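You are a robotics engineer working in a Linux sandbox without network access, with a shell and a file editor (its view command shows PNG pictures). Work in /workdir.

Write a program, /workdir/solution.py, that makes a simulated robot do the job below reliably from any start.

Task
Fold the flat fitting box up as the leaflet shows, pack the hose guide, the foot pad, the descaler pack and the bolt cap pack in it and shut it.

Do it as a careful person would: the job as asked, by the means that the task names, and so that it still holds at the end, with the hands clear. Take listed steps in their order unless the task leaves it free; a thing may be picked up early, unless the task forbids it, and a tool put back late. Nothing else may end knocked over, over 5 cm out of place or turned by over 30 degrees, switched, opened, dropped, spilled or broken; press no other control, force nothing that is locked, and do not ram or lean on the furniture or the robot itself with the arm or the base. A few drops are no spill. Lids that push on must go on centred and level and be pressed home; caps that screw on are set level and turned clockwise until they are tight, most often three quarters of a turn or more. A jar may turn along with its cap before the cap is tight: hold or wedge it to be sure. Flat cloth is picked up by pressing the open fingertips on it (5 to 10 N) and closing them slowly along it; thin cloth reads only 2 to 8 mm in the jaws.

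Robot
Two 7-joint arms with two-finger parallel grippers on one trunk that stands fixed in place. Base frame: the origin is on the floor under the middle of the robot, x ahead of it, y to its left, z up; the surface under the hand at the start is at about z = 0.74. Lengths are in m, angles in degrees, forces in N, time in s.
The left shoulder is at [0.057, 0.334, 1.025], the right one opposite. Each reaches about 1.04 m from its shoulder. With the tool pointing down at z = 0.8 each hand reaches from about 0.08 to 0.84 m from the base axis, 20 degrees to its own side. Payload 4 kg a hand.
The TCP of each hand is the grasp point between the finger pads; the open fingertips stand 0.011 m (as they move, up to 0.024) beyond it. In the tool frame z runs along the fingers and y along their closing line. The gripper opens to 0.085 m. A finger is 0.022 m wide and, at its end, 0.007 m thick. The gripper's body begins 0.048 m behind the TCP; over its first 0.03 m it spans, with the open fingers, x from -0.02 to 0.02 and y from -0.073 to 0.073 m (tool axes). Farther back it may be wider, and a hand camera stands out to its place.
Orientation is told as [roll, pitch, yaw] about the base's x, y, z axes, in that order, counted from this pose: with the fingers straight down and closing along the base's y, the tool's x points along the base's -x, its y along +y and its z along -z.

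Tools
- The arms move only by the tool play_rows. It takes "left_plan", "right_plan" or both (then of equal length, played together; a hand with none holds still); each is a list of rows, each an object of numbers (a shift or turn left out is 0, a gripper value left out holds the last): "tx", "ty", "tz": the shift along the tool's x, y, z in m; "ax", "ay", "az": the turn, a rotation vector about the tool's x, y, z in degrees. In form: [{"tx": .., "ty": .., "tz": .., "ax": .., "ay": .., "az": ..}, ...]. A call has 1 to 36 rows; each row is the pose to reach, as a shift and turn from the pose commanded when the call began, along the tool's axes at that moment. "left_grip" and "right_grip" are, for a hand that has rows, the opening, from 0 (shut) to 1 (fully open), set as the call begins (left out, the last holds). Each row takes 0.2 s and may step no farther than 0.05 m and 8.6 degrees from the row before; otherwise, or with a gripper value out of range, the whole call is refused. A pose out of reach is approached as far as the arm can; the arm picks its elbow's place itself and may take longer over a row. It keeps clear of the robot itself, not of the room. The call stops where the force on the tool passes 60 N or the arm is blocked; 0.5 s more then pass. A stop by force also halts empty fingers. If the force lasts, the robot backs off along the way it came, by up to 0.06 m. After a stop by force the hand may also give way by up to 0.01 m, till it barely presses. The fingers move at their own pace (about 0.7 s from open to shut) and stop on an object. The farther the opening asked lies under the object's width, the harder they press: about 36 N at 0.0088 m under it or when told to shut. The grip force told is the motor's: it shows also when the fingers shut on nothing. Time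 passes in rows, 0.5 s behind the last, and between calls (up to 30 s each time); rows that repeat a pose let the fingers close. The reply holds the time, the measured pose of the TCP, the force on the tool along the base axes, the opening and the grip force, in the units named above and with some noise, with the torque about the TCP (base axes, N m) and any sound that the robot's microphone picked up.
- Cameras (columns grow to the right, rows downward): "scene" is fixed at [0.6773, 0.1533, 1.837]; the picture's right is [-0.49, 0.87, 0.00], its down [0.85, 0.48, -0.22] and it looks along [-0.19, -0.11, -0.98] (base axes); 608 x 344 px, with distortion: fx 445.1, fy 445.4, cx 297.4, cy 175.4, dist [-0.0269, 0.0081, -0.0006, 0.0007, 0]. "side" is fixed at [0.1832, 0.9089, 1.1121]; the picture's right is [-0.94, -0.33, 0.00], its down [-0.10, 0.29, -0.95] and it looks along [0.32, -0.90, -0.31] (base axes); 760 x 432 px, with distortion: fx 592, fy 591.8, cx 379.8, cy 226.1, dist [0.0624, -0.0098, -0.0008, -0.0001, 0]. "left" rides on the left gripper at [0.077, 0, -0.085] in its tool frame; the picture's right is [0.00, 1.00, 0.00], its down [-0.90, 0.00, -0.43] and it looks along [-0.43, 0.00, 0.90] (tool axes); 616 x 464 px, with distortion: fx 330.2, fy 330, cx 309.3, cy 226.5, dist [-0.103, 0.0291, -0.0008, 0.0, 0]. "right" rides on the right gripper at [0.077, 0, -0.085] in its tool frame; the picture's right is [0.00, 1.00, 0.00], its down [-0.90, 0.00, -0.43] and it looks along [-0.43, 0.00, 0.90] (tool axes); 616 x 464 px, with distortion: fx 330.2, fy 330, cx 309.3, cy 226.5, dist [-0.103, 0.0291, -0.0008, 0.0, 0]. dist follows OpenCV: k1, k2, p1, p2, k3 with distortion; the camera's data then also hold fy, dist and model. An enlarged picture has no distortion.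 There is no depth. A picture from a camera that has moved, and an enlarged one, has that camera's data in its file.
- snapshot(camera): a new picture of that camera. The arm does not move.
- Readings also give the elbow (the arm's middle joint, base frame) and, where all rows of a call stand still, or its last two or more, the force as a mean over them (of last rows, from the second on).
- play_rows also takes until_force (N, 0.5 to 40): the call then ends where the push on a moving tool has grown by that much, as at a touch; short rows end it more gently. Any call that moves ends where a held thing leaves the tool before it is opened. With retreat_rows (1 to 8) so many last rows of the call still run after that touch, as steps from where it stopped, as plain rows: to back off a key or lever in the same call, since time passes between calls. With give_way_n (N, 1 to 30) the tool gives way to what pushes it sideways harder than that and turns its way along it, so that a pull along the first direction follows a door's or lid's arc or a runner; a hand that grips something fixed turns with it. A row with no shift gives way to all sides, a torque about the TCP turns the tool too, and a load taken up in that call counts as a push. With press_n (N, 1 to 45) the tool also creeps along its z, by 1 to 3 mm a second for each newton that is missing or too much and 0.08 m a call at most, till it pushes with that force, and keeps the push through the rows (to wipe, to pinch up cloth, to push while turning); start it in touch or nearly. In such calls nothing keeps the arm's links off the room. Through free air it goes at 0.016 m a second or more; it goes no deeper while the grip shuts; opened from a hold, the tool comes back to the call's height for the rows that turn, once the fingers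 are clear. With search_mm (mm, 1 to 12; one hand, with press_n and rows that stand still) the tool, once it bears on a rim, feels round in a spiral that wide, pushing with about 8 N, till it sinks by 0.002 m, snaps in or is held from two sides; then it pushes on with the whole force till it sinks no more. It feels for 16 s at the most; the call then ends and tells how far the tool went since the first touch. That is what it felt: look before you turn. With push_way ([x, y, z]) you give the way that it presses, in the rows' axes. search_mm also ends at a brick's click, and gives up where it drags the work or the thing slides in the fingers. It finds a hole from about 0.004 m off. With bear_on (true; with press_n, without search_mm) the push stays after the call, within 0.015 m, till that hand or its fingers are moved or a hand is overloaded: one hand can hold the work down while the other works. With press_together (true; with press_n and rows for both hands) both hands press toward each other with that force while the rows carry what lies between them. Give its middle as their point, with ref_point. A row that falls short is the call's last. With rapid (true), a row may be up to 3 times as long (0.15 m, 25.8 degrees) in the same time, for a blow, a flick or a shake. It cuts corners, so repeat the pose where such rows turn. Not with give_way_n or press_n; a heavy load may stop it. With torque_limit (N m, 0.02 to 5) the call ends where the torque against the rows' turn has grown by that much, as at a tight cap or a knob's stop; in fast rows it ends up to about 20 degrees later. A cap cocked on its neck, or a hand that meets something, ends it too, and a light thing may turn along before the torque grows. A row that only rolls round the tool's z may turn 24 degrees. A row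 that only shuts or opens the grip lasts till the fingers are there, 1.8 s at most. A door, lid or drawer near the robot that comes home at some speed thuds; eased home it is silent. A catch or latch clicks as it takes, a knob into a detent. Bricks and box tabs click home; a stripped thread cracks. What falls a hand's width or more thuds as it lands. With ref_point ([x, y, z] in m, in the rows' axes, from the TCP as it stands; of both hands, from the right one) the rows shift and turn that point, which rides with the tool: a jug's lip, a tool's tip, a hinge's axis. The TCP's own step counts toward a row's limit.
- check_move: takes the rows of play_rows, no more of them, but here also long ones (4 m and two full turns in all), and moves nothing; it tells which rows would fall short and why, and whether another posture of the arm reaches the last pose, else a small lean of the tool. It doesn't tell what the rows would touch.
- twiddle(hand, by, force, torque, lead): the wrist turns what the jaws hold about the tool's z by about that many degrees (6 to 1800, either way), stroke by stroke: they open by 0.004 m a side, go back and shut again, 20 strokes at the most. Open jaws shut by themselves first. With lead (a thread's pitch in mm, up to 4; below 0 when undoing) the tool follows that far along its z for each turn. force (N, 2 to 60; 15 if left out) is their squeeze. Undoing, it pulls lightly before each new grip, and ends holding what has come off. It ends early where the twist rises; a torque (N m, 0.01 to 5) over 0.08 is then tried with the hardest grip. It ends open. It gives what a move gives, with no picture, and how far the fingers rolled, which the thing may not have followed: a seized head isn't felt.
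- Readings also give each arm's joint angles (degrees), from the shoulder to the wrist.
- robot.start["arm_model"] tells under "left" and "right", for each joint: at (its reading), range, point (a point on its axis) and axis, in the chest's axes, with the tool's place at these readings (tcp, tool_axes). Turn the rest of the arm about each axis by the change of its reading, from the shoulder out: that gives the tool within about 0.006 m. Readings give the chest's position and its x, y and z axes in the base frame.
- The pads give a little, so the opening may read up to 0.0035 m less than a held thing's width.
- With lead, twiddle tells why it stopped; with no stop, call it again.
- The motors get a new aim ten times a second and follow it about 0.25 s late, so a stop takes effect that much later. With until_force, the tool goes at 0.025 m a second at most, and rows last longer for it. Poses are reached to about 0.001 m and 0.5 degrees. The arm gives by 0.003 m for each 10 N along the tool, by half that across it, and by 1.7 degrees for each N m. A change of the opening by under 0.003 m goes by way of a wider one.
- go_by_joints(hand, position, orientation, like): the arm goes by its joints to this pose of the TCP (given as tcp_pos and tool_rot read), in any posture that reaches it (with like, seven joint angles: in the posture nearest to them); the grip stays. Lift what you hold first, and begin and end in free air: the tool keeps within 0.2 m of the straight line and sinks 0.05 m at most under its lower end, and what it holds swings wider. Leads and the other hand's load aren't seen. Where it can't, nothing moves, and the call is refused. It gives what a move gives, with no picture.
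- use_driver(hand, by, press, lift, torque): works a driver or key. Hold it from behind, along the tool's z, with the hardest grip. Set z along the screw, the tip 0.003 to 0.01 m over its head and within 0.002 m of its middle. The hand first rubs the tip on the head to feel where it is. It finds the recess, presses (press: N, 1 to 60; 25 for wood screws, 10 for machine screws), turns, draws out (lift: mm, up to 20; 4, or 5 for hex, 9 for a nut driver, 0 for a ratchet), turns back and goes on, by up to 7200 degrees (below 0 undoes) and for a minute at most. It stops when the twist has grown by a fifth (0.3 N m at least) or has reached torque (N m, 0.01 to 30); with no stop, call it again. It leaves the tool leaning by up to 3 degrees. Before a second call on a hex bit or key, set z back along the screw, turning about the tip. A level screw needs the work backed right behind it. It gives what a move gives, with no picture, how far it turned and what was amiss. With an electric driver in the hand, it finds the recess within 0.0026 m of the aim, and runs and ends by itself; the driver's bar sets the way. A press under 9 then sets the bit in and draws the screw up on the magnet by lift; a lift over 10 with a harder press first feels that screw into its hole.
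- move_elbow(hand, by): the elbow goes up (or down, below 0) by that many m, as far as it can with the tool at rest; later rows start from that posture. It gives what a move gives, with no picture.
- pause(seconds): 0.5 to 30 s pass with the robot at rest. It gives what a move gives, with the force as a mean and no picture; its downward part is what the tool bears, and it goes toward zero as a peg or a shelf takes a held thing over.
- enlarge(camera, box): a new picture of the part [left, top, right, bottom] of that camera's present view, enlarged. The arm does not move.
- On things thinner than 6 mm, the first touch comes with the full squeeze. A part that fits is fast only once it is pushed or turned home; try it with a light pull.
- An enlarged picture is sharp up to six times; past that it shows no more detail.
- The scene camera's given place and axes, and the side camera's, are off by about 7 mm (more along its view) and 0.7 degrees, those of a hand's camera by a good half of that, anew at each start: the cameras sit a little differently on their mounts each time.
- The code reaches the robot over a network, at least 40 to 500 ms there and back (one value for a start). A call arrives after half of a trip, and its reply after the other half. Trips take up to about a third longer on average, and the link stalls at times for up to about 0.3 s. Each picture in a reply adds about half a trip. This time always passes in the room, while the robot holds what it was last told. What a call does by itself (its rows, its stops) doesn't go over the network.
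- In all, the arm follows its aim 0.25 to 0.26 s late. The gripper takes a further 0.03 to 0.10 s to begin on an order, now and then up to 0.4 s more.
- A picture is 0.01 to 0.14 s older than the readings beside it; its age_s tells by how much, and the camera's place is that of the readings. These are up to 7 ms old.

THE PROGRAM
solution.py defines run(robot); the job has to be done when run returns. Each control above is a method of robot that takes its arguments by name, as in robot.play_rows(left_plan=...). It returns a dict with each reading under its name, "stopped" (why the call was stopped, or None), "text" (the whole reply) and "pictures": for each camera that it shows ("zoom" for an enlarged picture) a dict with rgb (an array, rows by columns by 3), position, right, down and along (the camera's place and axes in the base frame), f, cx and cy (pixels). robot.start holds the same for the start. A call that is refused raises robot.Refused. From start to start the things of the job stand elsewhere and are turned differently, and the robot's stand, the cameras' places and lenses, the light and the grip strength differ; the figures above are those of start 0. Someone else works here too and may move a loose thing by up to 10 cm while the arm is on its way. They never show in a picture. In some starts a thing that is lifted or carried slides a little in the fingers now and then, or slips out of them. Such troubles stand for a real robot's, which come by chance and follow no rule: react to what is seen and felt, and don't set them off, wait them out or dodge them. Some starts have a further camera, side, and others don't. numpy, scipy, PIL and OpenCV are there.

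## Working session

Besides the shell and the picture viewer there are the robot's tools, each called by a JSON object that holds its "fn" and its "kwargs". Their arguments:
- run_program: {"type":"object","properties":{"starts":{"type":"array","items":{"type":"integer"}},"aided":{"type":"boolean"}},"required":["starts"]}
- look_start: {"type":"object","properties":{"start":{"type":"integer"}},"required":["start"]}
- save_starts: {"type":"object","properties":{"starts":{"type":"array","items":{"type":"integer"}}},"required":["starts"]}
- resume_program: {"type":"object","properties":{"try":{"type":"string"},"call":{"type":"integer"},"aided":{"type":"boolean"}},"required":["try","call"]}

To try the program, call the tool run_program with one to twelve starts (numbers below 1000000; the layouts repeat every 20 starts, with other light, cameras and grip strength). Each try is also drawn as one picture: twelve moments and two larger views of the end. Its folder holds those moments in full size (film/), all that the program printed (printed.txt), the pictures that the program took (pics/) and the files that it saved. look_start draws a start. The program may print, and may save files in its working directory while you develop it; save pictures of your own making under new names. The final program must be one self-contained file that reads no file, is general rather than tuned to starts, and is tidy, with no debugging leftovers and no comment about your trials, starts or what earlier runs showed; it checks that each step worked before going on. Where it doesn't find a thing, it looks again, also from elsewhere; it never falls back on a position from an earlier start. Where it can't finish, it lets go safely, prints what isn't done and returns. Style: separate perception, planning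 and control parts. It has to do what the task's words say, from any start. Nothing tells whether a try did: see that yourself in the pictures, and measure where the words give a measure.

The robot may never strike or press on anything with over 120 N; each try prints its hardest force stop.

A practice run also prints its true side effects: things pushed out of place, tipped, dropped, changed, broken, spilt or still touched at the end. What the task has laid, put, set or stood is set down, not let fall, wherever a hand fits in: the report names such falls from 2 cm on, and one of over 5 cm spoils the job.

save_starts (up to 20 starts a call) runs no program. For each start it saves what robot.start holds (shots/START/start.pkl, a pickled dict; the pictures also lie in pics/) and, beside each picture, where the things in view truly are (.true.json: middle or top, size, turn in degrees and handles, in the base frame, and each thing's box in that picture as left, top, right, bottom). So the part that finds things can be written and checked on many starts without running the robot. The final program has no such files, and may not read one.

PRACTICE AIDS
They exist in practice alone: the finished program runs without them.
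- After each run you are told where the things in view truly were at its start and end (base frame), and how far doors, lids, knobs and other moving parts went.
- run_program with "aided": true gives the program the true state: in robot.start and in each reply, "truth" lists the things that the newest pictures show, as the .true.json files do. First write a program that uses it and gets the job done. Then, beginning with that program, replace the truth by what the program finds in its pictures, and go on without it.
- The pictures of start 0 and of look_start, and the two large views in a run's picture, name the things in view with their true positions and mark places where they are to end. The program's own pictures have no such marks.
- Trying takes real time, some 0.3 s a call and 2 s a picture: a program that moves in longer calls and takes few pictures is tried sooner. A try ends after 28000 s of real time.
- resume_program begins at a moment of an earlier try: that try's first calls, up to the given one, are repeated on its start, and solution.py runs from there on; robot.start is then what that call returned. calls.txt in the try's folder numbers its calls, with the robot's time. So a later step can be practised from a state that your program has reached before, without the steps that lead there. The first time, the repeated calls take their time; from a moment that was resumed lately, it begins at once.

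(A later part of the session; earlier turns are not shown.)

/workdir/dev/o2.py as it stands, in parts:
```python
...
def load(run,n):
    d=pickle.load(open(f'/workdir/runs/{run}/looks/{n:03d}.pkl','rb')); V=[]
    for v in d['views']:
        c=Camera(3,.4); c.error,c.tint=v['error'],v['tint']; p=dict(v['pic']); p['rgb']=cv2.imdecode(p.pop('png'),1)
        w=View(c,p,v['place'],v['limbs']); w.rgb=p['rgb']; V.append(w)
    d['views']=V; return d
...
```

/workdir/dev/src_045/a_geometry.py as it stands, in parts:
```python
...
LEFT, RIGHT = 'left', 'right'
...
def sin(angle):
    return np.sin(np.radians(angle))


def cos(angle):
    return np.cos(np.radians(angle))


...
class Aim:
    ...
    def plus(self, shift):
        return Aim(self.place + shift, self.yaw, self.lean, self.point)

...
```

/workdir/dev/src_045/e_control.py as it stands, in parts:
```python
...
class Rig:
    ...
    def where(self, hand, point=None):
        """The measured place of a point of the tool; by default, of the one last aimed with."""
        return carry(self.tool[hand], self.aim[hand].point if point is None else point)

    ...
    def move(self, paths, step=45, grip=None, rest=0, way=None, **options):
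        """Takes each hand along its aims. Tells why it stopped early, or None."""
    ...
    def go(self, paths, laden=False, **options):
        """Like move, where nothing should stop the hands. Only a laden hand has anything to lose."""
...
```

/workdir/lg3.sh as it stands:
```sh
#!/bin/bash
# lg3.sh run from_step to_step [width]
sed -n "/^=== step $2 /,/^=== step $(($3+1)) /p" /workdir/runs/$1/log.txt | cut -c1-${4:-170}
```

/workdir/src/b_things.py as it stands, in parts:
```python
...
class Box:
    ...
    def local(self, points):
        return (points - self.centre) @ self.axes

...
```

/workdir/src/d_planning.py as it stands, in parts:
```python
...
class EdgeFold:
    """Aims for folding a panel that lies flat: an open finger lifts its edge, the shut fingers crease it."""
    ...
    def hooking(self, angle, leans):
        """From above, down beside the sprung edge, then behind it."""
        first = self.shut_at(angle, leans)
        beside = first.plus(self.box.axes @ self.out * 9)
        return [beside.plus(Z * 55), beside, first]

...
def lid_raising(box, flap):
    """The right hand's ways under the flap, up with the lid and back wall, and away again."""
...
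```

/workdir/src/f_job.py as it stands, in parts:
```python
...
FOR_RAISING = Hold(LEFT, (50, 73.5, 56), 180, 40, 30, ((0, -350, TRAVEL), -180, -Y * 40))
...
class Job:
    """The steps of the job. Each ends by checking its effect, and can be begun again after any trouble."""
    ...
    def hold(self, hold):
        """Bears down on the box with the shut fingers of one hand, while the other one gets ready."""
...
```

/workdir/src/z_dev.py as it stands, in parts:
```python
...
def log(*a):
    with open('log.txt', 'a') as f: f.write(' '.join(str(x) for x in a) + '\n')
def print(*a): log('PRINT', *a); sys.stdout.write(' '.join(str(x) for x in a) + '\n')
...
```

```bash
cd /workdir; for r in runs/04[1259]* runs/050*; do [ -f $r/log.txt ] && echo "$(basename $r) $(awk '/=== step 1 /,/=== step 2 /' $r/log.txt | grep -E 'fs=.*err|crease' | head -3 | sed -E 's/.*(fs=[0-9]+) .*(fs=[0-9]+).*/\1 \2/; s/.*crease:[0-9]+ \| l//' | tr '\n' ' ')"; done; grep -n "def tip" -A12 src/a_geometry.py; cat runs/050_start113/calls.txt | sed -n 40,46p | cut -c1-600
```

```text
041_start10  [148.6 35.5 66.5] F[-0. 0.1 0.5] w0  [64.6 34.1 38.6] F[3.8 -0.9 1.7] w0  [60.2 34.3 34.1] F[5.5 0.9 4.7] w0 
041_start12  [151.2 34.1 67.2] F[0.3 -0.1 0.1] w0  [63.2 34.8 39. ] F[2.7 -0.2 0.5] w0  [59.2 34.9 35.5] F[5.8 0.4 5. ] w0 
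041_start3  [151. 34. 66.1] F[0.3 0.1 0.5] w0  [65. 35.1 37.8] F[2.6 0.2 0.9] w0  [60.5 35. 34.1] F[6. 0.6 3.4] w0 
042_start10 fs=32 fs=32  [149.9 35.7 66.4] F[0.2 0. 0.4] w0  [63.9 35.1 37.6] F[2.9 -0.2 0.5] w0 
042_start38 fs=31 fs=32  [151.2 34.1 64.5] F[0.2 0.1 0.1] w0  [64.1 35.6 36.4] F[3.4 1.4 1.7] w0 
045_start102 fs=30 fs=31  [151.9 34.2 64.8] F[0.1 -0.1 0.2] w0  [63.1 35.6 39.4] F[3.8 1. 1. ] w0 
045_start105 fs=28 fs=33  [152.5 37.3 64.4] F[0.3 0. 0.3] w0  [61.1 32.2 38.5] F[3.2 -1. 1.1] w0 
045_start108 fs=32 fs=32  [150. 36.2 67.2] F[0.5 0.1 -0. ] w0  [62.5 35.4 39.4] F[2.9 -0.6 0.8] w0 
045_start119 fs=31 fs=32  [149.5 34.6 65.3] F[0.2 0. 0.1] w0  [62.6 35.2 36.9] F[2.8 -0.2 0.1] w0 
049_start100 fs=32 fs=31  [151.5 35.8 65.8] F[0.1 0.1 0.4] w0  [62.5 35.2 37.7] F[2.6 1.8 0.6] w0 
049_start101 fs=26 fs=32  [154.1 34.3 58.8] F[0.3 0. 0.5] w0  [61.5 35.4 39. ] F[2. -0.9 1.1] w0 
049_start103 fs=29 fs=30  [149.7 35.6 63.9] F[0.2 0. 0.4] w0  [62.3 35.2 38.2] F[3.5 -0.1 1. ] w0 
049_start104 fs=31 fs=31  [149.4 35.1 65.1] F[0.5 0.2 0.3] w0  [62.2 35.2 38.6] F[2.5 0. 1.1] w0 
049_start106 fs=31 fs=31  [150.9 35.4 65.7] F[0.3 0. -0. ] w0  [63.8 35.5 37.1] F[2.9 0.7 0.7] w0 
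049_start107 fs=28 fs=32  [151.5 35.2 62.8] F[0.2 0. -0.1] w0  [64.2 35.3 38.2] F[3.9 -0.5 0.4] w0 
050_start109 fs=33 fs=33  [150.5 35.4 66.9] F[0.2 0.1 0.1] w0  [65. 35.8 36.5] F[3.7 0.6 1.2] w0 
050_start110 fs=32 fs=32  [150.8 35.3 65.3] F[0.2 0.1 0.4] w0  [63.4 34.9 37.4] F[3.7 1.3 2.1] w0 
050_start111 fs=30 fs=32  [149.9 33.5 65.6] F[0.5 0.2 0.4] w0  [64.6 36.1 37.1] F[3.6 0.4 1. ] w0 
050_start112 fs=27 fs=26  [152.8 35.1 62.3] F[0.7 -0.2 -0.2] w0  [62.7 34.6 39.2] F[2.2 -0.2 1.3] w0 
050_start113 fs=26 fs=32  [150.7 34.4 61.1] F[0.3 -0.2 -0. ] w0  [151.6 35.5 12.5] F[0.3 0.5 -0.5] w0 SHORT 93 0 
050_start123 fs=29 fs=31  [150.8 34.7 64. ] F[0.5 0.1 0.2] w0  [152.1 35.4 21.7] F[0.5 0.6 0.5] w0 SHORT 92 0 
91:def tip(opening=0.0, side=0):
92-    """The end of a pad's face (side 1 or -1), or the middle between both, in the tool frame."""
93-    return vec(0, side * opening / 2, np.sqrt(57.5 ** 2 - (opening / 2 - 5.7) ** 2) - 33.7)
94-
95-
96:def tip_ball(opening, side):
97-    """The middle of the 7 mm thick end of one finger, in the tool frame."""
98-    return tip(opening, side) + vec(0, side * 3.5, -3.5)
99-
100-
101-class Aim:
102-    """A pose of the tool: where one of its points is, its yaw, and which way its top leans."""
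103-
104-    def __init__(self, place, yaw, lean=(0, 0), point=None):
105-        self.place, self.yaw, self.lean = np.array(place, float), float(yaw), vec(*lean[:2], 0)
106-        self.point = tip() if point is None else np.array(point, float)
107-        self.axes = turn(vec(-self.lean[1], self.lean[0], 0)) @ turn(Z * self.yaw) @ TOOL_DOWN
108-        self.frame = frame(self.axes, self.place - self.axes @ self.point)
40 75.7 s snapshot
41 76.5 s enlarge
42 79.4 s play_rows
43 81.0 s play_rows
44 82.5 s play_rows
45 85.1 s play_rows
46 86.5 s play_rows
```

```bash
cd /workdir; python3 - <<'E'
import json,glob,numpy as np
for k in range(20):
    T={}
    for f in glob.glob(f'shots/{k}/pics/*.true.json'):
        t=json.load(open(f)); t=t if isinstance(t,list) else t.get('things',t)
        for x in t: T[x['name']]=x
    b=T['flat fitting box']; l=T.get('leaflet'); a=np.radians(b['yaw']-180); R=np.array([[np.cos(a),np.sin(a)],[-np.sin(a),np.cos(a)]])
    print(k, l and (np.round(R@(np.array(l['centre'][:2])-b['centre'][:2])*1000), l['centre'][2], l['size'], l['yaw']-b['yaw'], l.get('tilt')))
print(l)
E
ls runs/050_start113/film runs/050_start113/pics | head -40; ls shots/13/pics
```

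```text
0 None
1 None
2 None
3 None
4 (array([260., -68.]), 0.882, [0.42, 0.193, 0.265], -270.0, 0)
5 None
6 None
7 None
8 None
9 (array([261., -67.]), 0.882, [0.42, 0.193, 0.265], -270.0, 0)
10 None
11 None
12 None
13 None
14 None
15 None
16 None
17 None
18 None
19 None
None
runs/050_start113/film:
00_0s.png
01_26s.png
02_62s.png
03_94s.png
04_138s.png
05_173s.png
06_248s.png
07_312s.png
08_431s.png
09_593s.png
10_658s.png
11_749s.png

runs/050_start113/pics:
000_left.json
000_left.png
000_right.json
000_right.png
000_scene.json
000_scene.png
000_side.json
000_side.png
005_left.json
005_left.png
006_right.json
006_right.png
007_scene.json
007_scene.png
010_left.json
010_left.png
011_right.json
011_right.png
012_scene.json
012_scene.png
014_left.json
014_left.png
015_right.json
015_right.png
016_scene.json
000_left.json
000_left.png
000_left.true.json
000_right.json
000_right.png
000_right.true.json
000_scene.json
000_scene.png
000_scene.true.json
000_side.json
000_side.png
000_side.true.json
```

```bash
cd /workdir; ls runs/050_start113/pics | grep -E '^0(3[89]|4[01])'; python3 - <<'E'
import cv2,numpy as np,glob
f=['runs/050_start113/film/02_62s.png','runs/050_start113/pics/000_side.png']+sorted(glob.glob('runs/050_start113/pics/03[9]*png')+glob.glob('runs/050_start113/pics/04[01]*png'))
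T=[]
for x in f[:4]:
    im=cv2.imread(x); s=760/im.shape[1]; im=cv2.resize(im,None,fx=s,fy=s); t=np.zeros((570,760,3),np.uint8); h=min(570,len(im)); t[:h]=im[:h,:760]; T.append(t)
cv2.imwrite('dev/v.png',np.vstack([np.hstack(T[:2]),np.hstack(T[2:4])]))
E
```

```text
Traceback (most recent call last):
  File "<stdin>", line 6, in <module>
ValueError: need at least one array to concatenate
```

View /workdir/dev/v.png

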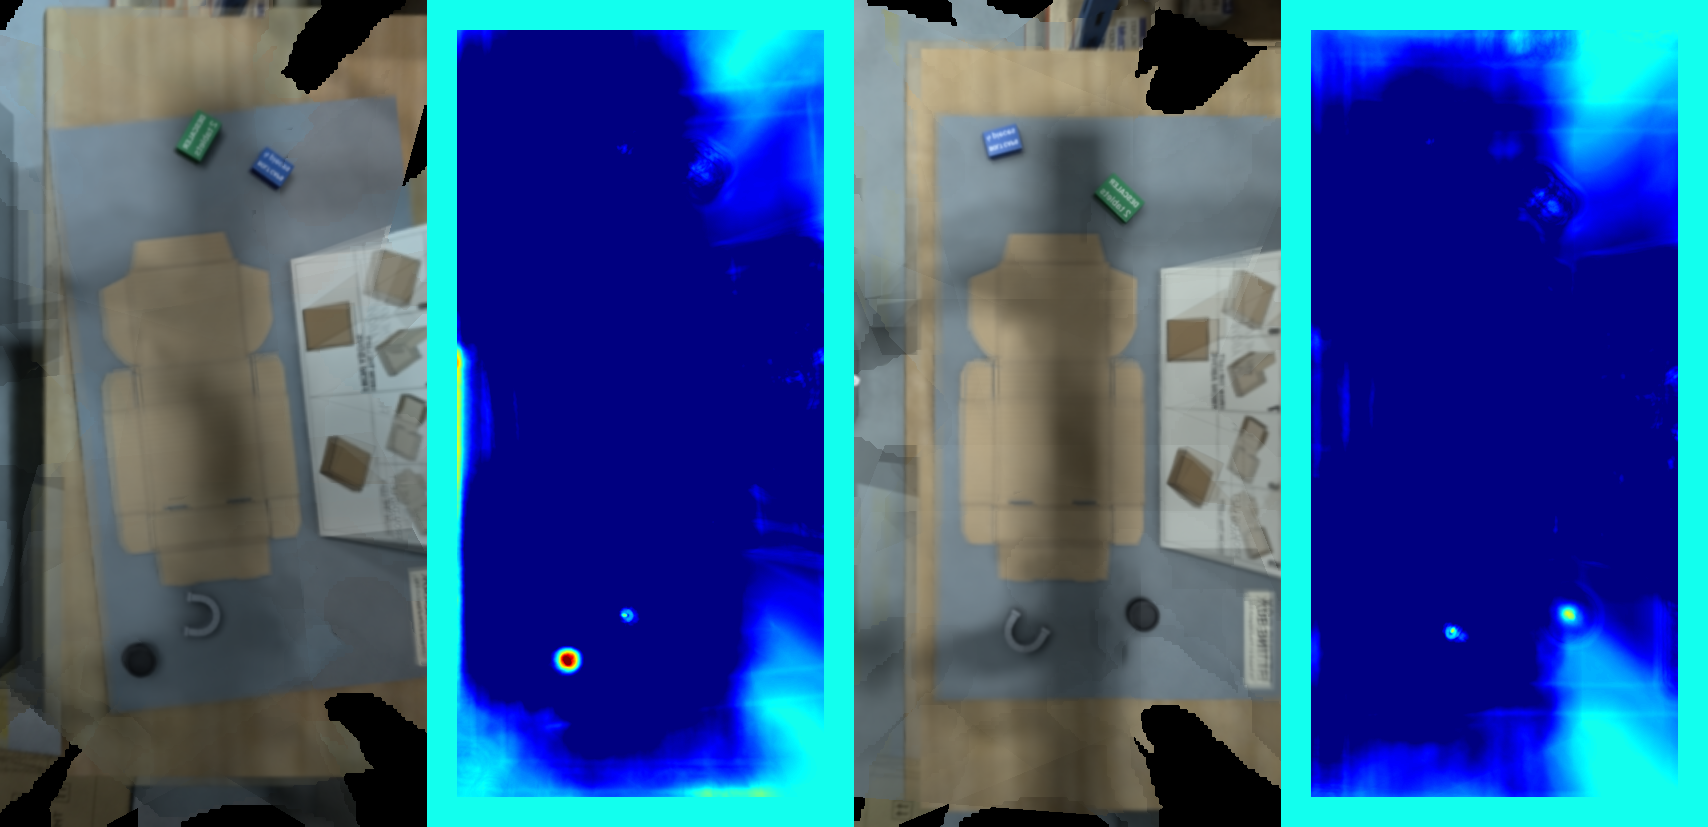

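```bash
cd /workdir; echo "050_start113 1 1" > resume.txt; cat > hack.py <<'E'
def _crease(self, hand, name, along, yaw, goal):
    rig, plan = self.rig, EdgeFold(self.box, name, along, yaw)
    for out, extra, ang in ((8, 0, 17), (8, 4, 22), (8, 8, 22), (4, 4, 22), (4, 8, 22), (0, 8, 22), (0, 14, 22)):
        above, beside, first = plan.hooking(ang, (out, 0 * X)); sh = self.box.axes @ X * extra
        rig.go({hand: above.plus(sh)}, grip={hand: 0}, rest=3)
        s = rig.move({hand: beside.plus(sh - Z * 12)}, until_force=4)
        log('PROBE', out, extra, s and s[:40], np.round(self.box.local(rig.where(hand)), 1), rig.force[hand])
        rig.go({hand: above.plus(sh)}, rest=1)
    raise SystemExit
Job.crease = _crease
E
```

```text
(no output)
```

{"fn": "resume_program", "kwargs": {"try": "050_start113", "call": 22, "aided": true}}

```text
start 113: the program ran to its end; ended at 106 s after 40 calls; force stops 0; side effects: fitbox is still touched; picture: runs/051_start113/film.png
truly, at the start (base frame, m): flat fitting box middle [0.441, 0.045, 0.75], turned 179.0 degrees; hose guide middle [0.554, 0.383, 0.757], turned -38.0 degrees; flat fitting box inside top [0.441, 0.044, 0.752], turned 179.0 degrees; foot pad middle [0.373, 0.391, 0.757], turned -17.0 degrees; descaler pack middle [0.31, -0.349, 0.757], turned -88.0 degrees; bolt cap pack middle [0.345, -0.449, 0.757], turned -94.0 degrees; flat fitting box left lid wing middle [0.544, -0.17, 0.75], turned to 0.0 degrees (shut 90.0, open 0.0); flat fitting box lid middle [0.439, -0.166, 0.75], turned to 0.0 degrees (shut 90.0, open 0.0); flat fitting box left back ear middle [0.555, -0.063, 0.75], turned to 0.0 degrees (shut 90.0, open 0.0); flat fitting box lid flap middle [0.438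, -0.264, 0.75], turned to 0.0 degrees (shut 90.0, open 0.0); flat fitting box back wall middle [0.44, -0.063, 0.75], turned to -0.0 degrees (shut 90.0, open 0.0); leaflet middle [0.701, -0.026, 0.882], turned -91.0 degrees; fitting box kit board middle [0.53, -0.024, 0.744], turned -91.0 degrees; flat fitting box right lid wing middle [0.334, -0.168, 0.75], turned to 0.0 degrees (shut 90.0, open 0.0); flat fitting box left side middle [0.557, 0.044, 0.75], turned to -0.0 degrees (shut 90.0, open 0.0); flat fitting box right back ear middle [0.324, -0.061, 0.75], turned to 0.0 degrees (shut 90.0, open 0.0)
truly, at the end (base frame, m): flat fitting box middle [0.44, 0.046, 0.75], turned -180.0 degrees; hose guide middle [0.554, 0.383, 0.757], turned -38.0 degrees; flat fitting box inside top [0.44, 0.044, 0.752], turned -180.0 degrees; foot pad middle [0.373, 0.391, 0.757], turned -17.0 degrees; descaler pack middle [0.31, -0.349, 0.757], turned -88.0 degrees; bolt cap pack middle [0.345, -0.449, 0.757], turned -94.0 degrees; flat fitting box back wall middle [0.441, -0.062, 0.751], turned to 0.3 degrees (shut 90.0, open 0.0); fitting box kit board middle [0.53, -0.024, 0.744], turned -91.0 degrees; flat fitting box left side middle [0.552, 0.047, 0.765], turned to 32.1 degrees (shut 90.0, open 0.0); flat fitting box left front ear middle [0.551, 0.154, 0.765], turned to -0.0 degrees (shut 90.0, open 0.0); flat fitting box left back ear middle [0.552, -0.061, 0.765], turned to 0.4 degrees (shut 90.0, open 0.0); flat fitting box right back ear middle [0.325, -0.062, 0.751], turned to 0.5 degrees (shut 90.0, open 0.0); flat fitting box right side middle [0.324, 0.045, 0.751], turned to 0.2 degrees (shut 90.0, open 0.0); leaflet middle [0.715, -0.027, 0.882], turned -93.0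 degrees; flat fitting box lid middle [0.441, -0.165, 0.751], turned to -0.3 degrees (shut 90.0, open 0.0); flat fitting box front wall middle [0.439, 0.154, 0.751], turned to 0.0 degrees (shut 90.0, open 0.0)
truly, parts that move: flat fitting box left lid wing turns from 90 (shut) to 0 (open) degrees: 0 at the start, 0 to 0 on the way, 0 at the end; flat fitting box lid turns from 90 (shut) to 0 (open) degrees: 0 at the start, -0.3 to 0 on the way, -0.3 at the end; flat fitting box left back ear turns from 90 (shut) to 0 (open) degrees: 0 at the start, 0 to 0.4 on the way, 0.4 at the end; flat fitting box lid flap turns from 90 (shut) to 0 (open) degrees: 0 at the start, 0 to 0 on the way, 0 at the end; flat fitting box back wall turns from 90 (shut) to 0 (open) degrees: -0 at the start, -0 to 0.3 on the way, 0.3 at the end; flat fitting box right lid wing turns from 90 (shut) to 0 (open) degrees: 0 at the start, 0 to 0 on the way, 0 at the end; flat fitting box left side turns from 90 (shut) to 0 (open) degrees: -0 at the start, -0 to 67.4 on the way, 32.1 at the end; flat fitting box right back ear turns from 90 (shut) to 0 (open) degrees: 0 at the start, 0 to 0.5 on the way, 0.5 at the end
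```

```bash
cd /workdir; grep -E "PROBE|LOOK" runs/051*/log.txt
```

```text
  LOOK 0 hold:1218 [440.4 45.3 749.2] -0.7 ag 1.00 | err [-0.6 0.3 0.2] 0.3 tilt 0 
  LOOK 1 hold:1225 [440.6 45.9 749.2] -0.6 ag 1.00 | err [-0.4 -0.1 0.2] 0.4 tilt 0 
  LOOK 2 lift_edge:1272 [438.5 46. 749.2] 0.1 ag 1.00 fs=27 | err [-0.5 -0. 0.2] 0.1 tilt 0 fs=32
PROBE 8 0 stopped in row 2 (left hand): the force  [152.1  35.3  35.8] [-0.3  0.5  1.2]
PROBE 8 4 stopped in row 1 (left hand): the force  [154.5  36.2  41.9] [ 1.1 -0.5  0.4]
PROBE 8 8 stopped in row 1 (left hand): the force  [158.9  32.3  47.7] [-0.1 -0.1  1.3]
PROBE 4 4 stopped in row 2 (left hand): the force  [155.5  35.2  21.4] [ 0.7  0.3 -0.3]
PROBE 4 8 stopped in row 2 (left hand): the force  [159.6  34.4  26.4] [-1.   0.5 -0.1]
PROBE 0 8 stopped in row 2 (left hand): the force  [160.3  35.   11. ] [0.7 0.2 0.3]
PROBE 0 14 stopped in row 2 (left hand): the force  [165.9  34.1   3.7] [-1.8 -0.6  0.2]
```

```bash
cd /workdir; rm hack.py resume.txt; ./lg3.sh 050_start111 7 7 175 | head -90
```

```text
=== step 7 roll the front wall after call 125
126 235s raise_front:1349 | l [1.3 197.6 123.9] F[0. -0.2 -0.5] w0
127 237s lift_edge:1263 | l [0.5 199. 73.9] F[0.3 -0. -0.5] w86
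128 238s lift_edge:1264 | l [1. 195.3 4.3] F[-0.1 -0.4 -0.2] w86
129 240s lift_edge:1265 | l [1.1 195.6 -0.1] F[0.9 -0.7 3.6] w86
130 243s lift_edge:1269 | l [1.3 190.7 -0.3] F[-0.3 11.4 2. ] w86
131 245s lift_edge:1270 | l [1.5 151.2 45.3] F[-0.8 5. 8.4] w85
132 248s lift_edge:1271 | l [-0.6 196.8 77.2] F[-0.3 -0.1 0.5] w85
  LOOK 20 lift_edge:1272 [435.8 207.8 749.6] -1.3 ag 1.00 inner=31 | err [0.8 0.8 0.6] -0.3 tilt 0 inner=31
136 251s raise_front:1352 | l [54.6 224.4 61.5] F[0.2 0. 0.3] w0
137 255s raise_front:1353 | l [48.2 63.9 75. ] F[1.6 1.3 1.2] w0
139 260s raise_front:1355 | l [49.3 141.8 123.2] F[-0.2 0.2 0.3] w0
  LOOK 21 raise_front:1357 [436.4 207.8 749.6] -1.6 ag 0.92 front=47 inner=37 | err [1.4 0.8 0.6] -0.6 tilt 0 front=48 inner=32
143 266s roll_front:1366 | l [51.3 152.1 123.7] F[-0.2 0.1 -0.1] w36
144 270s roll_front:1367 | l [53.6 87.9 41.4] F[-0.4 2.7 7. ] w39
145 272s roll_front:1371 | l [53.9 68.6 37. ] F[-3. -0.2 17.7] w34
146 274s roll_front:1371 | l [54.5 71.9 33.9] F[-6.6 -1.4 31.8] w25
147 275s roll_front:1371 | l [55. 75.9 24.7] F[-0.1 -0.4 11.4] w14
148 277s roll_front:1371 | l [55. 78.1 23.2] F[1.7 -0.1 2.6] w9
149 279s press_tabs_home:1389 | l [55. 78.2 23. ] F[-3.1 -0.6 22.6] w9
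150 281s rise:1237 | r [-2.6 -36.4 16.1] F[-0. -0.2 0.1] w0
151 282s rise:1238 | r [0.2 -39.2 124.5] F[-0.3 -0.7 -0.1] w0
152 284s press_tabs_home:1393 | r [-54.2 75.1 68.7] F[-0.3 0.1 -0.2] w0
153 286s press_tabs_home:1396 | r [-53.9 76.7 60. ] F[-2.5 -5.1 14.9] w0
154 288s press_tabs_home:1396 | r [-53.8 77.7 59.8] F[-3.3 -8.2 24. ] w0
155 289s press_tabs_home:1396 | r [-53.3 78.9 59.7] F[-5.5 -12.1 36.1] w0
156 291s press_tabs_home:1396 | r [-53.1 80.1 59.5] F[-6.4 -16.1 44.6] w0
157 293s rise:1237 | r [-52.7 80.7 68.7] F[-0. 0.3 0.1] w0 SHORT 9 0
158 294s rise:1238 | r [-53.8 82.3 123.2] F[0.7 0.2 -0.3] w0
159 296s press_tabs_home:1393 | r [-51.2 76.3 68.6] F[-0.1 0.3 -0.1] w0
160 297s press_tabs_home:1396 | r [-51.7 79. 59.9] F[-1.1 -2.5 15.3] w0
161 299s press_tabs_home:1396 | r [-51.4 80.1 59.4] F[-4.2 -7.2 24.9] w0
162 301s press_tabs_home:1396 | r [-51.3 81.1 59.1] F[-5.2 -10.4 34.9] w0
163 303s press_tabs_home:1396 | r [-51.2 82.2 58.7] F[-6.4 -12.9 44.2] w0
164 305s rise:1237 | r [-52.1 81.9 66.4] F[0. -0.1 0.1] w0 SHORT 10 0
165 306s rise:1238 | r [-55. 82.1 126.1] F[0.1 0.2 -0.2] w0
166 308s press_tabs_home:1393 | r [-52.8 76. 71.7] F[0.5 0. -0.5] w0
167 309s press_tabs_home:1396 | r [-53.2 77.3 59.6] F[-3.1 -5. 16.4] w0
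168 311s press_tabs_home:1396 | r [-53.2 78.3 59.5] F[-4.6 -8.5 25. ] w0
169 313s press_tabs_home:1396 | r [-52.8 79. 59.2] F[-6.2 -12. 35.4] w0
170 315s press_tabs_home:1396 | r [-52.7 80.1 59. ] F[-7.5 -16.7 45.3] w0
171 316s rise:1237 | r [-52.6 79.8 69.2] F[-0.1 -0. 0.1] w0 SHORT 8 0
172 317s rise:1238 | r [-51.2 79.4 124.6] F[0. -0.2 -0.8] w0
173 319s roll_front:1374 | l [58.3 79.7 22.5] F[-0.3 -0.4 0.7] w9
174 322s roll_front:1375 | l [58.3 79.9 23.3] F[0.1 0. 0.2] w85
175 324s roll_front:1377 | l [60. 77.5 127.9] F[0. -0.2 0.4] w85 | r [-77.5 -119.4 124.5] F[-0. -0.6 -0.2] w0
  LOOK 22 roll_front:1379 [438.8 214.9 749.6] -1.9 ag 0.99 front=50 | err [0.8 -0.1 0.6] 0.1 tilt 0 front=52 ridge=39 inner=72
PRINT Trouble in "roll the front wall": the front wall sprang open
179 327s withdraw:1251 | l [57.3 70.9 126.8] F[0.2 -0.4 0.2] w85
180 329s withdraw:1253 | l [55. 70.9 216. ] F[-0.2 0. 0.7] w85
181 330s withdraw:1251 | r [-79.9 -126.6 124.3] F[-0.1 0.2 0. ] w0
182 332s withdraw:1253 | r [-81.9 -124.3 213.8] F[0.3 0.1 0.8] w0
183 337s view_from:1171 | l [-1. 107.9 241.9] F[-0.1 0.1 0.1] w85 | r [-0.6 -270.9 242.7] F[0.4 -0. -0. ] w0
  LOOK 23 look_afresh:1178 [438.1 214.2 749.6] -1.8 ag 1.00 front=57 inner=98 | err [0.1 -0.8 0.6] 0.2 tilt 0 front=52 ridge=39 inner=72
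187 344s hold:1217 | r [2. -36.7 122.5] F[0.4 -0. -0.2] w0 | l [59.2 130.6 124.6] F[0.1 0.2 -0.2] w85
  LOOK 24 hold:1218 [438.2 214.3 749.6] -1.7 ag 0.91 | err [0.2 -0.7 0.6] 0.3 tilt 0 front=52 ridge=39 inner=72
191 347s hold:1221 | r [0.2 -35.2 13.9] F[-0.2 -0.3 -0.4] w0
192 349s hold:1223 | r [1.8 -33.5 3. ] F[-8.3 -13.2 40.8] w0
193 351s hold:1224 | r [1.9 -33.4 3.2] F[-1.1 -0.6 40.6] w0
  LOOK 25 hold:1225 [440. 217. 749.6] -1.7 ag 0.89 | err [-0. -0. 0.6] 0.3 tilt 0 ridge=39 inner=72
197 357s roll_front:1366 | l [53.8 102.9 126.6] F[0.1 0.3 0. ] w36
198 361s roll_front:1367 | l [51.7 88.3 38.3] F[-0.5 1.2 1.4] w36
199 363s roll_front:1371 | l [51.3 70.3 27.7] F[1. -0.4 1.6] w30
200 364s roll_front:1371 | l [51.1 73.9 22.3] F[0.8 -1.5 1.4] w22
201 366s roll_front:1371 | l [50.7 76.5 20.5] F[0.3 -1.5 2.2] w13
202 367s roll_front:1371 | l [50.5 78.1 20.1] F[-1. -2.2 0. ] w9
203 370s press_tabs_home:1389 | l [50.7 78.1 19.9] F[-8.3 -1.3 23.4] w9
204 371s rise:1237 | r [-0.2 -36.9 14.5] F[0. -0.1 0.3] w0 SHORT 7 0
205 373s rise:1238 | r [-0.2 -35.2 124.7] F[1.3 0.3 0.9] w0
206 375s press_tabs_home:1393 | r [-48.9 77. 68.2] F[0.3 -0.1 -0.4] w0
207 377s press_tabs_home:1396 | r [-48.2 78.4 60.2] F[-2.1 -6. 15.2] w0
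208 379s press_tabs_home:1396 | r [-47.9 79.2 60.1] F[-3.3 -9.6 25.1] w0
209 381s press_tabs_home:1396 | r [-47.5 80.3 60. ] F[-4.9 -13.1 36. ] w0
210 382s press_tabs_home:1396 | r [-47.2 81.3 59.1] F[-7. -17. 44.6] w0
211 384s rise:1237 | r [-46.7 80.3 68.5] F[0.1 -0.1 -0.4] w0 SHORT 9 0
212 385s rise:1238 | r [-47.8 81.7 124.1] F[-0.2 -0. -0.2] w0
213 387s press_tabs_home:1393 | r [-49.9 72.4 68.7] F[0.2 0.1 -0.6] w0
214 389s press_tabs_home:1396 | r [-48.7 71.4 49. ] F[-1. -5.4 8.8] w0
215 391s press_tabs_home:1396 | r [-48.4 73.1 48.4] F[-3.8 -12.4 25.3] w0
216 393s press_tabs_home:1396 | r [-47.8 74.4 48.5] F[-6.2 -16.6 35.6] w0
217 394s press_tabs_home:1396 | r [-47.7 75.5 48.3] F[-6.9 -19.1 44.5] w0
218 396s rise:1237 | r [-47.1 74.9 57.7] F[-0.2 -0.3 0.2] w0 SHORT 9 0
219 397s rise:1238 | r [-46.4 75.6 126.6] F[-0.4 -0.6 1.5] w0
220 399s press_tabs_home:1393 | r [-55.1 77.9 70.2] F[-0.2 0.2 -0.4] w0
221 401s press_tabs_home:1396 | r [-54.6 77.9 59.2] F[-2.3 -6.8 14. ] w0
222 403s press_tabs_home:1396 | r [-54.4 79. 58.7] F[-3.5 -9.1 24.8] w0
223 405s press_tabs_home:1396 | r [-54.2 79.8 58.3] F[-6. -14.6 34.7] w0
224 406s press_tabs_home:1396 | r [-53.9 81. 57.9] F[-6.3 -17.6 45.3] w0
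225 408s rise:1237 | r [-53.3 81.7 67.4] F[0. 0.1 0.2] w0 SHORT 8 0
226 410s rise:1238 | r [-55.9 81.2 125.5] F[0.6 0.3 -0.5] w0
```

```bash
cd /workdir; ./lg3.sh 050_start111 11 11 195 | head -44; echo; ./lg3.sh 050_start110 11 11 195
```

```text
=== step 11 raise the lid after call 301
302 525s rise:1237 | l [-1.4 -170.2 27.1] F[-0.5 0.3 0.3] w0
303 526s rise:1238 | l [-1.2 -171.1 127. ] F[0. -0.2 0.2] w0
304 529s hold:1217 | l [52.5 73. 125.5] F[-0. 0.2 0.1] w0 | r [0.7 -349.9 124.1] F[-0. -0.1 -0. ] w0
  LOOK 35 hold:1218 [447.3 222.2 749.6] -2.0 ag 0.97 | err [1.3 0.2 0.6] -0.0 tilt 0 ridge=71 inner=108
308 531s hold:1221 | l [47.4 74.6 65.1] F[-0.4 -0.3 0. ] w0
     >> heard: click, click
309 534s hold:1223 | l [47.6 74.1 57.1] F[-6.5 0.4 31.6] w0
310 535s hold:1224 | l [47.5 74.2 57.2] F[1.8 -0.5 29.6] w0
  LOOK 36 hold:1225 [447.4 222.1 749.6] -2.0 ag 0.96 | err [1.4 0.1 0.6] -0.0 tilt 0 ridge=81 inner=98
314 538s raise_lid:1410 | r [2.3 -313.1 8. ] F[-0.1 -0.5 -0.1] w0
315 543s raise_lid:1411 | r [-2.1 -33.3 207.9] F[-0.3 -0. 0. ] w0
317 550s raise_lid:1413 | r [2. -377.8 170.7] F[-0. -0.7 -0.1] w0
318 551s rise:1237 | l [48. 75. 78.6] F[0.4 0.1 0.2] w0
319 552s rise:1238 | l [47.2 75.4 125.7] F[0.6 -0.8 0.2] w0
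  LOOK 37 raise_lid:1416 [445.4 222.7 749.6] -1.9 ag 0.93 back=3 lid=5 flap=63 | err [1.4 0.7 0.6] 0.1 tilt 0 ridge=81 inner=98 flap=59
PRINT Trouble in "raise the lid": the lid fell back
323 560s withdraw:1251 | l [48.3 74.9 125.4] F[-0.1 0.3 -0.4] w0
324 562s withdraw:1253 | l [47.4 108. 201.3] F[-0.2 0. 0.4] w0
325 565s view_from:1171 | l [0.2 108.6 242.3] F[-0.3 -0.3 0.1] w0 | r [-1.2 -271.4 239.3] F[-0.1 0.1 0.4] w0
  LOOK 38 look_afresh:1178 [443.7 222.6 749.6] -1.7 ag 0.99 back=2 lid=8 flap=60 | err [-0.3 0.6 0.6] 0.3 tilt 0 ridge=81 inner=98 lid=10 flap=59
329 574s hold:1217 | l [51.2 73.4 126. ] F[0.3 0.2 -0.1] w0 | r [1.1 -349.7 125.2] F[-0.1 -0. -0.3] w0
  LOOK 39 hold:1218 [445.2 222.9 749.6] -1.8 ag 0.94 | err [1.2 0.9 0.6] 0.2 tilt 0 ridge=81 inner=98
333 576s hold:1221 | l [50.7 73.9 64.5] F[-0.4 -0.2 -0.4] w0
334 578s hold:1223 | l [51.3 73.8 56.9] F[-5.6 0.8 28.3] w0
335 580s hold:1224 | l [51.2 74. 57. ] F[2.9 -0.9 29.9] w0
  LOOK 40 hold:1225 [445.4 222.7 749.6] -1.9 ag 0.95 | err [1.4 0.7 0.6] 0.1 tilt 0 ridge=81 inner=98
339 583s raise_lid:1410 | r [-0.8 -312.5 8.9] F[0.2 0.7 -0.5] w0
340 588s raise_lid:1411 | r [-2.4 -30.5 208.3] F[0.3 0.4 -0.1] w0
342 594s raise_lid:1413 | r [1.5 -382. 171. ] F[0.3 -0.8 0.3] w0
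343 596s rise:1237 | l [51. 75.3 78.9] F[0. 0.2 0.2] w0
344 597s rise:1238 | l [51.5 74.9 124.4] F[0.1 0.5 -0.9] w0
  LOOK 41 raise_lid:1416 [444.8 223. 749.6] -1.8 ag 0.93 back=3 lid=6 flap=62 | err [1.8 1. 0.6] 0.2 tilt 0 ridge=81 inner=98 flap=59
PRINT Trouble in "raise the lid": the lid fell back
348 604s withdraw:1251 | l [52.4 74.7 124. ] F[-0.2 0.2 0.1] w0
349 606s withdraw:1253 | l [51.7 107.3 205.1] F[-0.2 0. 0.3] w0
350 610s view_from:1171 | l [-1. 107.5 237.2] F[0. -0.1 0.2] w0 | r [3. -268.2 241.4] F[0.4 0.4 0.2] w0
  LOOK 42 look_afresh:1178 [443.1 222.5 749.6] -1.5 ag 1.00 back=2 lid=9 flap=60 | err [0.1 0.5 0.6] 0.5 tilt 0 ridge=81 inner=98 lid=11 flap=59
354 619s hold:1217 | l [50.7 75.4 126. ] F[0.1 -0.3 0.3] w0 | r [0.8 -349.2 124.5] F[0.4 -0. 0. ] w0
  LOOK 43 hold:1218 [444.8 223. 749.6] -1.8 ag 0.93 | err [1.8 1. 0.6] 0.2 tilt 0 ridge=81 inner=98
358 621s hold:1221 | l [51.2 72.8 66.5] F[-0.6 -0.1 0.8] w0
359 623s hold:1223 | l [51.2 71.5 56.9] F[-5.3 0.5 29.1] w0
360 625s hold:1224 | l [51.2 71.5 56.5] F[-0.2 -1. 29.8] w0
  LOOK 44 hold:1225 [444.8 222.8 749.6] -1.8 ag 0.93 | err [0.8 0.8 0.6] 0.2 tilt 0 

=== step 11 raise the lid after call 233
234 416s rise:1237 | l [0.2 -170.9 27.5] F[-0.3 0.4 0.3] w0
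235 418s rise:1238 | l [-0.6 -171.1 124.6] F[0.2 -0.3 0.4] w0
236 421s hold:1217 | l [49. 71.8 123.1] F[0.1 0.2 0.1] w0 | r [-0.3 -350.1 125.3] F[-0.1 -0.1 0.3] w0
  LOOK 31 hold:1218 [460. 213.6 749.4] -2.8 ag 1.00 | err [3. -0.4 0.4] 0.2 tilt 0 
240 423s hold:1221 | l [50.5 74.6 66. ] F[-0.4 -0.4 0.6] w0
241 426s hold:1223 | l [50.5 73.7 56.4] F[-4.7 1.6 30.9] w0
242 427s hold:1224 | l [50.6 73.8 56.4] F[-0.3 -0.4 30.7] w0
  LOOK 32 hold:1225 [460.2 213.2 749.4] -2.9 ag 0.98 | err [3.2 -0.8 0.4] 0.1 tilt 0 
246 430s raise_lid:1410 | r [-0.7 -311.2 7.7] F[0.2 -1. -0.7] w0
247 436s raise_lid:1411 | r [-0.8 -31.7 212.3] F[-0.4 -1.1 2.6] w0
249 442s raise_lid:1413 | r [-0.3 -379.4 171.1] F[-0.3 -0.6 0.2] w0
250 444s rise:1237 | l [51.6 76.1 78.3] F[-0. 0.2 0.3] w0
251 445s rise:1238 | l [51.3 74.5 124.3] F[0.1 -0.2 0.2] w0
  LOOK 33 raise_lid:1416 [459.7 214.5 749.4] -2.8 ag 0.93 back=34 lid=2 flap=57 | err [2.7 -0.5 0.4] 0.2 tilt 0 flap=59
=== step 12 pack the hose guide after call 254
```

```bash
cd /workdir; echo "050_start111 11 11" > resume.txt; cat > hack.py <<'E'
def _raise(self):
    rig = self.rig
    self.hold(FOR_RAISING)
    under, up, away = lid_raising(self.box, self.box.folds['flap'])
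    rig.go({RIGHT: under}, step=25, rest=1)
    for k, a in enumerate(up[:9]):
        rig.go({RIGHT: a}, step=25, rest=1)
        SPY.snapshot(camera='scene'); SPY.snapshot(camera='left')
        if k in (1, 3, 5): cv2.imwrite(f'side{k}.png', SPY.snapshot(camera='right')['pictures']['right']['rgb'][..., ::-1])
        log('PROBE', k, {n: SPY.truth[n]['now'] for n in ('back wall', 'lid', 'lid flap', 'right back ear', 'left back ear') if n in SPY.fresh}, SPY.truth['flat fitting box']['tilt'])
    raise SystemExit
Job.raise_lid = _raise
E
```

```text
(no output)
```

{"fn": "resume_program", "kwargs": {"try": "050_start111", "call": 301, "aided": true}}

```text
start 111: the program ran to its end; ended at 551 s after 43 calls; force stops 0; side effects: fitbox roll is still touched; picture: runs/052_start111/film.png
truly, at the start (base frame, m): flat fitting box middle [0.434, 0.205, 0.75], turned 177.0 degrees; hose guide middle [0.56, 0.542, 0.757], turned 155.0 degrees; flat fitting box inside top [0.434, 0.203, 0.752], turned 177.0 degrees; foot pad middle [0.286, 0.421, 0.757], turned -130.0 degrees; descaler pack middle [0.523, -0.242, 0.757], turned -177.0 degrees; bolt cap pack middle [0.296, -0.159, 0.757], turned -91.0 degrees; flat fitting box lid middle [0.423, -0.006, 0.75], turned to 0.0 degrees (shut 90.0, open 0.0); flat fitting box right lid wing middle [0.318, -0.004, 0.75], turned to 0.0 degrees (shut 90.0, open 0.0); flat fitting box lid flap middle [0.418, -0.104, 0.75], turned to 0.0 degrees (shut 90.0, open 0.0); flat fitting box back wall middle [0.429, 0.097, 0.75], turned to -0.0 degrees (shut 90.0, open 0.0); flat fitting box right back ear middle [0.313, 0.103, 0.75], turned to 0.0 degrees (shut 90.0, open 0.0); flat fitting box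 left lid wing middle [0.528, -0.015, 0.75], turned to 0.0 degrees (shut 90.0, open 0.0); flat fitting box left back ear middle [0.544, 0.092, 0.75], turned to 0.0 degrees (shut 90.0, open 0.0); flat fitting box inner wall middle [0.443, 0.372, 0.75], turned to -0.0 degrees (shut 90.0, open 0.0); fitting box kit board middle [0.521, 0.132, 0.744], turned -93.0 degrees; flat fitting box wall top middle [0.441, 0.343, 0.75], turned to -0.0 degrees (shut 90.0, open 0.0)
truly, at the end (base frame, m): flat fitting box middle [0.446, 0.222, 0.75], turned 178.0 degrees; hose guide middle [0.56, 0.543, 0.757], turned 155.0 degrees; flat fitting box inside top [0.446, 0.221, 0.752], turned 178.0 degrees; foot pad middle [0.287, 0.422, 0.757], turned -130.0 degrees; descaler pack middle [0.523, -0.241, 0.757], turned -177.0 degrees; bolt cap pack middle [0.296, -0.159, 0.757], turned -91.0 degrees; flat fitting box left front ear middle [0.509, 0.298, 0.778], turned to 89.7 degrees (shut 90.0, open 0.0); flat fitting box wall top middle [0.449, 0.3, 0.804], turned to 80.8 degrees (shut 90.0, open 0.0); flat fitting box front wall middle [0.449, 0.304, 0.777], turned to 90.1 degrees (shut 90.0, open 0.0); flat fitting box inner wall middle [0.449, 0.297, 0.778], turned to 98.4 degrees (shut 90.0, open 0.0); flat fitting box left side middle [0.535, 0.219, 0.777], turned to 88.9 degrees (shut 90.0, open 0.0); flat fitting box right front ear middle [0.389, 0.303, 0.778], turned to 89.7 degrees (shut 90.0, open 0.0); flat fitting box right side middle [0.357, 0.225, 0.777], turned to 88.9 degrees (shut 90.0, open 0.0); flat fitting box left back ear middle [0.503, 0.143, 0.778], turned to 91.5 degrees (shut 90.0, open 0.0); flat fitting box lid flap middle [0.436, -0.071, 0.796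], turned to 59.4 degrees (shut 90.0, open 0.0); flat fitting box left lid wing middle [0.523, 0.009, 0.784], turned to 88.9 degrees (shut 90.0, open 0.0)
truly, parts that move: flat fitting box lid turns from 90 (shut) to 0 (open) degrees: 0 at the start, -0.3 to 34.4 on the way, 34.4 at the end; flat fitting box right lid wing turns from 90 (shut) to 0 (open) degrees: 0 at the start, 0 to 154.8 on the way, 89.8 at the end; flat fitting box lid flap turns from 90 (shut) to 0 (open) degrees: 0 at the start, 0 to 104 on the way, 59.4 at the end; flat fitting box back wall turns from 90 (shut) to 0 (open) degrees: -0 at the start, -0.2 to 0.4 on the way, -0.1 at the end; flat fitting box right back ear turns from 90 (shut) to 0 (open) degrees: 0 at the start, -76 to 162 on the way, 92.4 at the end; flat fitting box left lid wing turns from 90 (shut) to 0 (open) degrees: 0 at the start, 0 to 153.7 on the way, 88.9 at the end; flat fitting box left back ear turns from 90 (shut) to 0 (open) degrees: 0 at the start, -78.5 to 160.2 on the way, 91.5 at the end; flat fitting box inner wall turns from 90 (shut) to 0 (open) degrees: -0 at the start, -0 to 127.8 on the way, 98.4 at the end
```

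```bash
cd /workdir; cut -c1-170 runs/052*/log.txt | tail -24; ls runs/052*
```

```text
308 530s hold:1221 | l [47.6 75.4 65.4] F[0. -0.5 -0.8] w0
     >> heard: click, click
309 533s hold:1223 | l [47.8 74. 57.2] F[-6.2 0.2 31.6] w0
310 534s hold:1224 | l [47.9 75.2 57.2] F[2. -0.7 29.9] w0
  LOOK 1 hold:1225 [447.5 222.3 749.6] -2.0 ag 0.96 | err [1.5 0.3 0.6] -0.0 tilt 0 ridge=81 inner=98
314 537s _raise:5 | r [1.9 -313.8 7. ] F[0.9 0.4 -0.3] w0
315 538s _raise:7 | r [0.4 -302.1 14. ] F[-0. -2. 1.6] w0
PROBE 0 {'lid': 0.7, 'lid flap': 73.7} 0
318 540s _raise:7 | r [-0.5 -299.8 21.4] F[1.4 -1.8 0.2] w0
PROBE 1 {'lid': 1.9, 'lid flap': 77.3} 0
322 541s _raise:7 | r [-1.2 -295.4 33.5] F[0.7 -2.6 0.2] w0
PROBE 2 {'lid': 3.9, 'lid flap': 82.3} 0
325 542s _raise:7 | r [-2.3 -291.7 50.1] F[1.1 -1.6 0.3] w0
PROBE 3 {'lid': 5.6, 'lid flap': 81.7} 1
329 544s _raise:7 | r [-0.2 -281.2 82.3] F[-0.9 -1.7 -0.2] w0
PROBE 4 {'lid': 10.1, 'lid flap': 78.5} 1
332 545s _raise:7 | r [0.2 -263.7 113.2] F[-0.6 -1.9 1. ] w0
PROBE 5 {'lid': 16.6, 'lid flap': 78.0} 1
336 547s _raise:7 | r [-0.7 -241.3 140.9] F[-0.2 -1.4 0.3] w0
PROBE 6 {'lid': 26.8, 'lid flap': 74.5} 1
339 549s _raise:7 | r [-0.1 -213.3 168.1] F[-0.9 -0.7 1.3] w0
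PROBE 7 {'lid': 34.4, 'lid flap': 74.1} 1
342 551s _raise:7 | r [-0.4 -180. 190.7] F[-0.2 -0.4 -0.9] w0
PROBE 8 {'lid flap': 59.4, 'left back ear': 91.5} 0
calls.txt
film
film.png
log.txt
looks
pics
printed.txt
side1.png
side3.png
side5.png
solution.py
state_11.pkl
```

```bash
cd /workdir; rm -f hack.py resume.txt; for r in runs/04[1259]* runs/050*; do [ -f $r/log.txt ] && echo "$(basename $r) $(awk '/=== step 11 /,/=== step 12 /' $r/log.txt | grep -E 'LOOK.*raise_lid' | head -1 | sed -E 's/.*(back=[0-9-]+ lid=[0-9-]+ flap=[0-9]+) .*tilt/\1 |/') $(awk '/=== step 11 /,/=== step 12 /' $r/log.txt | grep -E 'raise_lid.* r .*20[0-9]|raise_lid.* r .*21[0-9]' | head -1 | sed 's/.*|//')"; done; python3 - <<'E'
import cv2,numpy as np
T=[cv2.imread(f'/workdir/runs/052_start111/side{k}.png') for k in (1,3,5)]
cv2.imwrite('/workdir/dev/v.png',np.hstack(T))
E
ls runs/052_start111/pics | tail -30; ls runs/052_start111/film
```

```text
041_start10  
041_start12  
041_start3  
042_start10 back=34 lid=5 flap=58 | 0 flap=58  r [0.3 -31.5 211.4] F[1. -0.5 2.2] w0
042_start38  
045_start102 back=34 lid=8 flap=58 | 0 flap=58  r [-0.8 -32. 210.1] F[0.5 -0.5 2.5] w0
045_start105 back=34 lid=6 flap=60 | 0 flap=60  r [-3.6 -35.3 210.1] F[-0.3 0.3 2.6] w0
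045_start108 back=37 lid=3 flap=58 | 0 flap=59  r [-3.1 -31.3 209.4] F[0.1 -0. 2.2] w0
045_start119  
049_start100 back=32 lid=7 flap=54 | 0 flap=58  r [0.8 -32.4 212.5] F[-1.3 -0.5 1.8] w0
049_start101 back=30 lid=6 flap=57 | 0 flap=59  r [0.7 -33.4 212.1] F[-1.2 -0.5 1.6] w0
049_start103 back=34 lid=7 flap=59 | 0 flap=60  r [-3.5 -32.2 211.3] F[-0.2 -1.4 1.5] w0
049_start104 back=34 lid=5 flap=59 | 0 ridge=85 flap=59  r [-0. -32.4 210. ] F[-0.5 -1.3 1.5] w0
049_start106 back=36 lid=2 flap=57 | 0 flap=59  r [2. -31.5 209.7] F[-0.1 0.1 3.3] w0
049_start107 back=32 lid=4 flap=57 | 0 flap=59  r [-1.5 -33.3 213.9] F[-1.3 0.5 2. ] w0
050_start109 back=33 lid=10 flap=56 | 0 ridge=85 inner=94 flap=58  r [1.2 -31. 210.4] F[-1. -0. 1.5] w0
050_start110 back=34 lid=2 flap=57 | 0 flap=59  r [-0.8 -31.7 212.3] F[-0.4 -1.1 2.6] w0
050_start111 back=3 lid=5 flap=63 | 0 ridge=81 inner=98 flap=59  r [-2.1 -33.3 207.9] F[-0.3 -0. 0. ] w0
050_start112 back=36 lid=6 flap=58 | 0 flap=59  r [-0.5 -32.1 210.2] F[-1.4 -0.1 2.3] w0
050_start113 back=34 lid=7 flap=58 | 0 flap=58  r [-0.8 -31.8 210.4] F[-1.1 -0.6 2.2] w0
050_start123 back=35 lid=5 flap=58 | 0 flap=58  r [-2.2 -33.3 211.8] F[-1.3 -0.1 2.4] w0
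364_left.json
364_left.png
366_scene.json
366_scene.png
367_left.json
367_left.png
368_right.json
368_right.png
370_scene.json
370_scene.png
371_left.json
371_left.png
373_scene.json
373_scene.png
374_left.json
374_left.png
375_right.json
375_right.png
377_scene.json
377_scene.png
378_left.json
378_left.png
380_scene.json
380_scene.png
381_left.json
381_left.png
383_scene.json
383_scene.png
384_left.json
384_left.png
00_0s.png
01_38s.png
02_92s.png
03_121s.png
04_158s.png
05_205s.png
06_287s.png
07_363s.png
08_448s.png
09_538s.png
10_547s.png
11_551s.png
```

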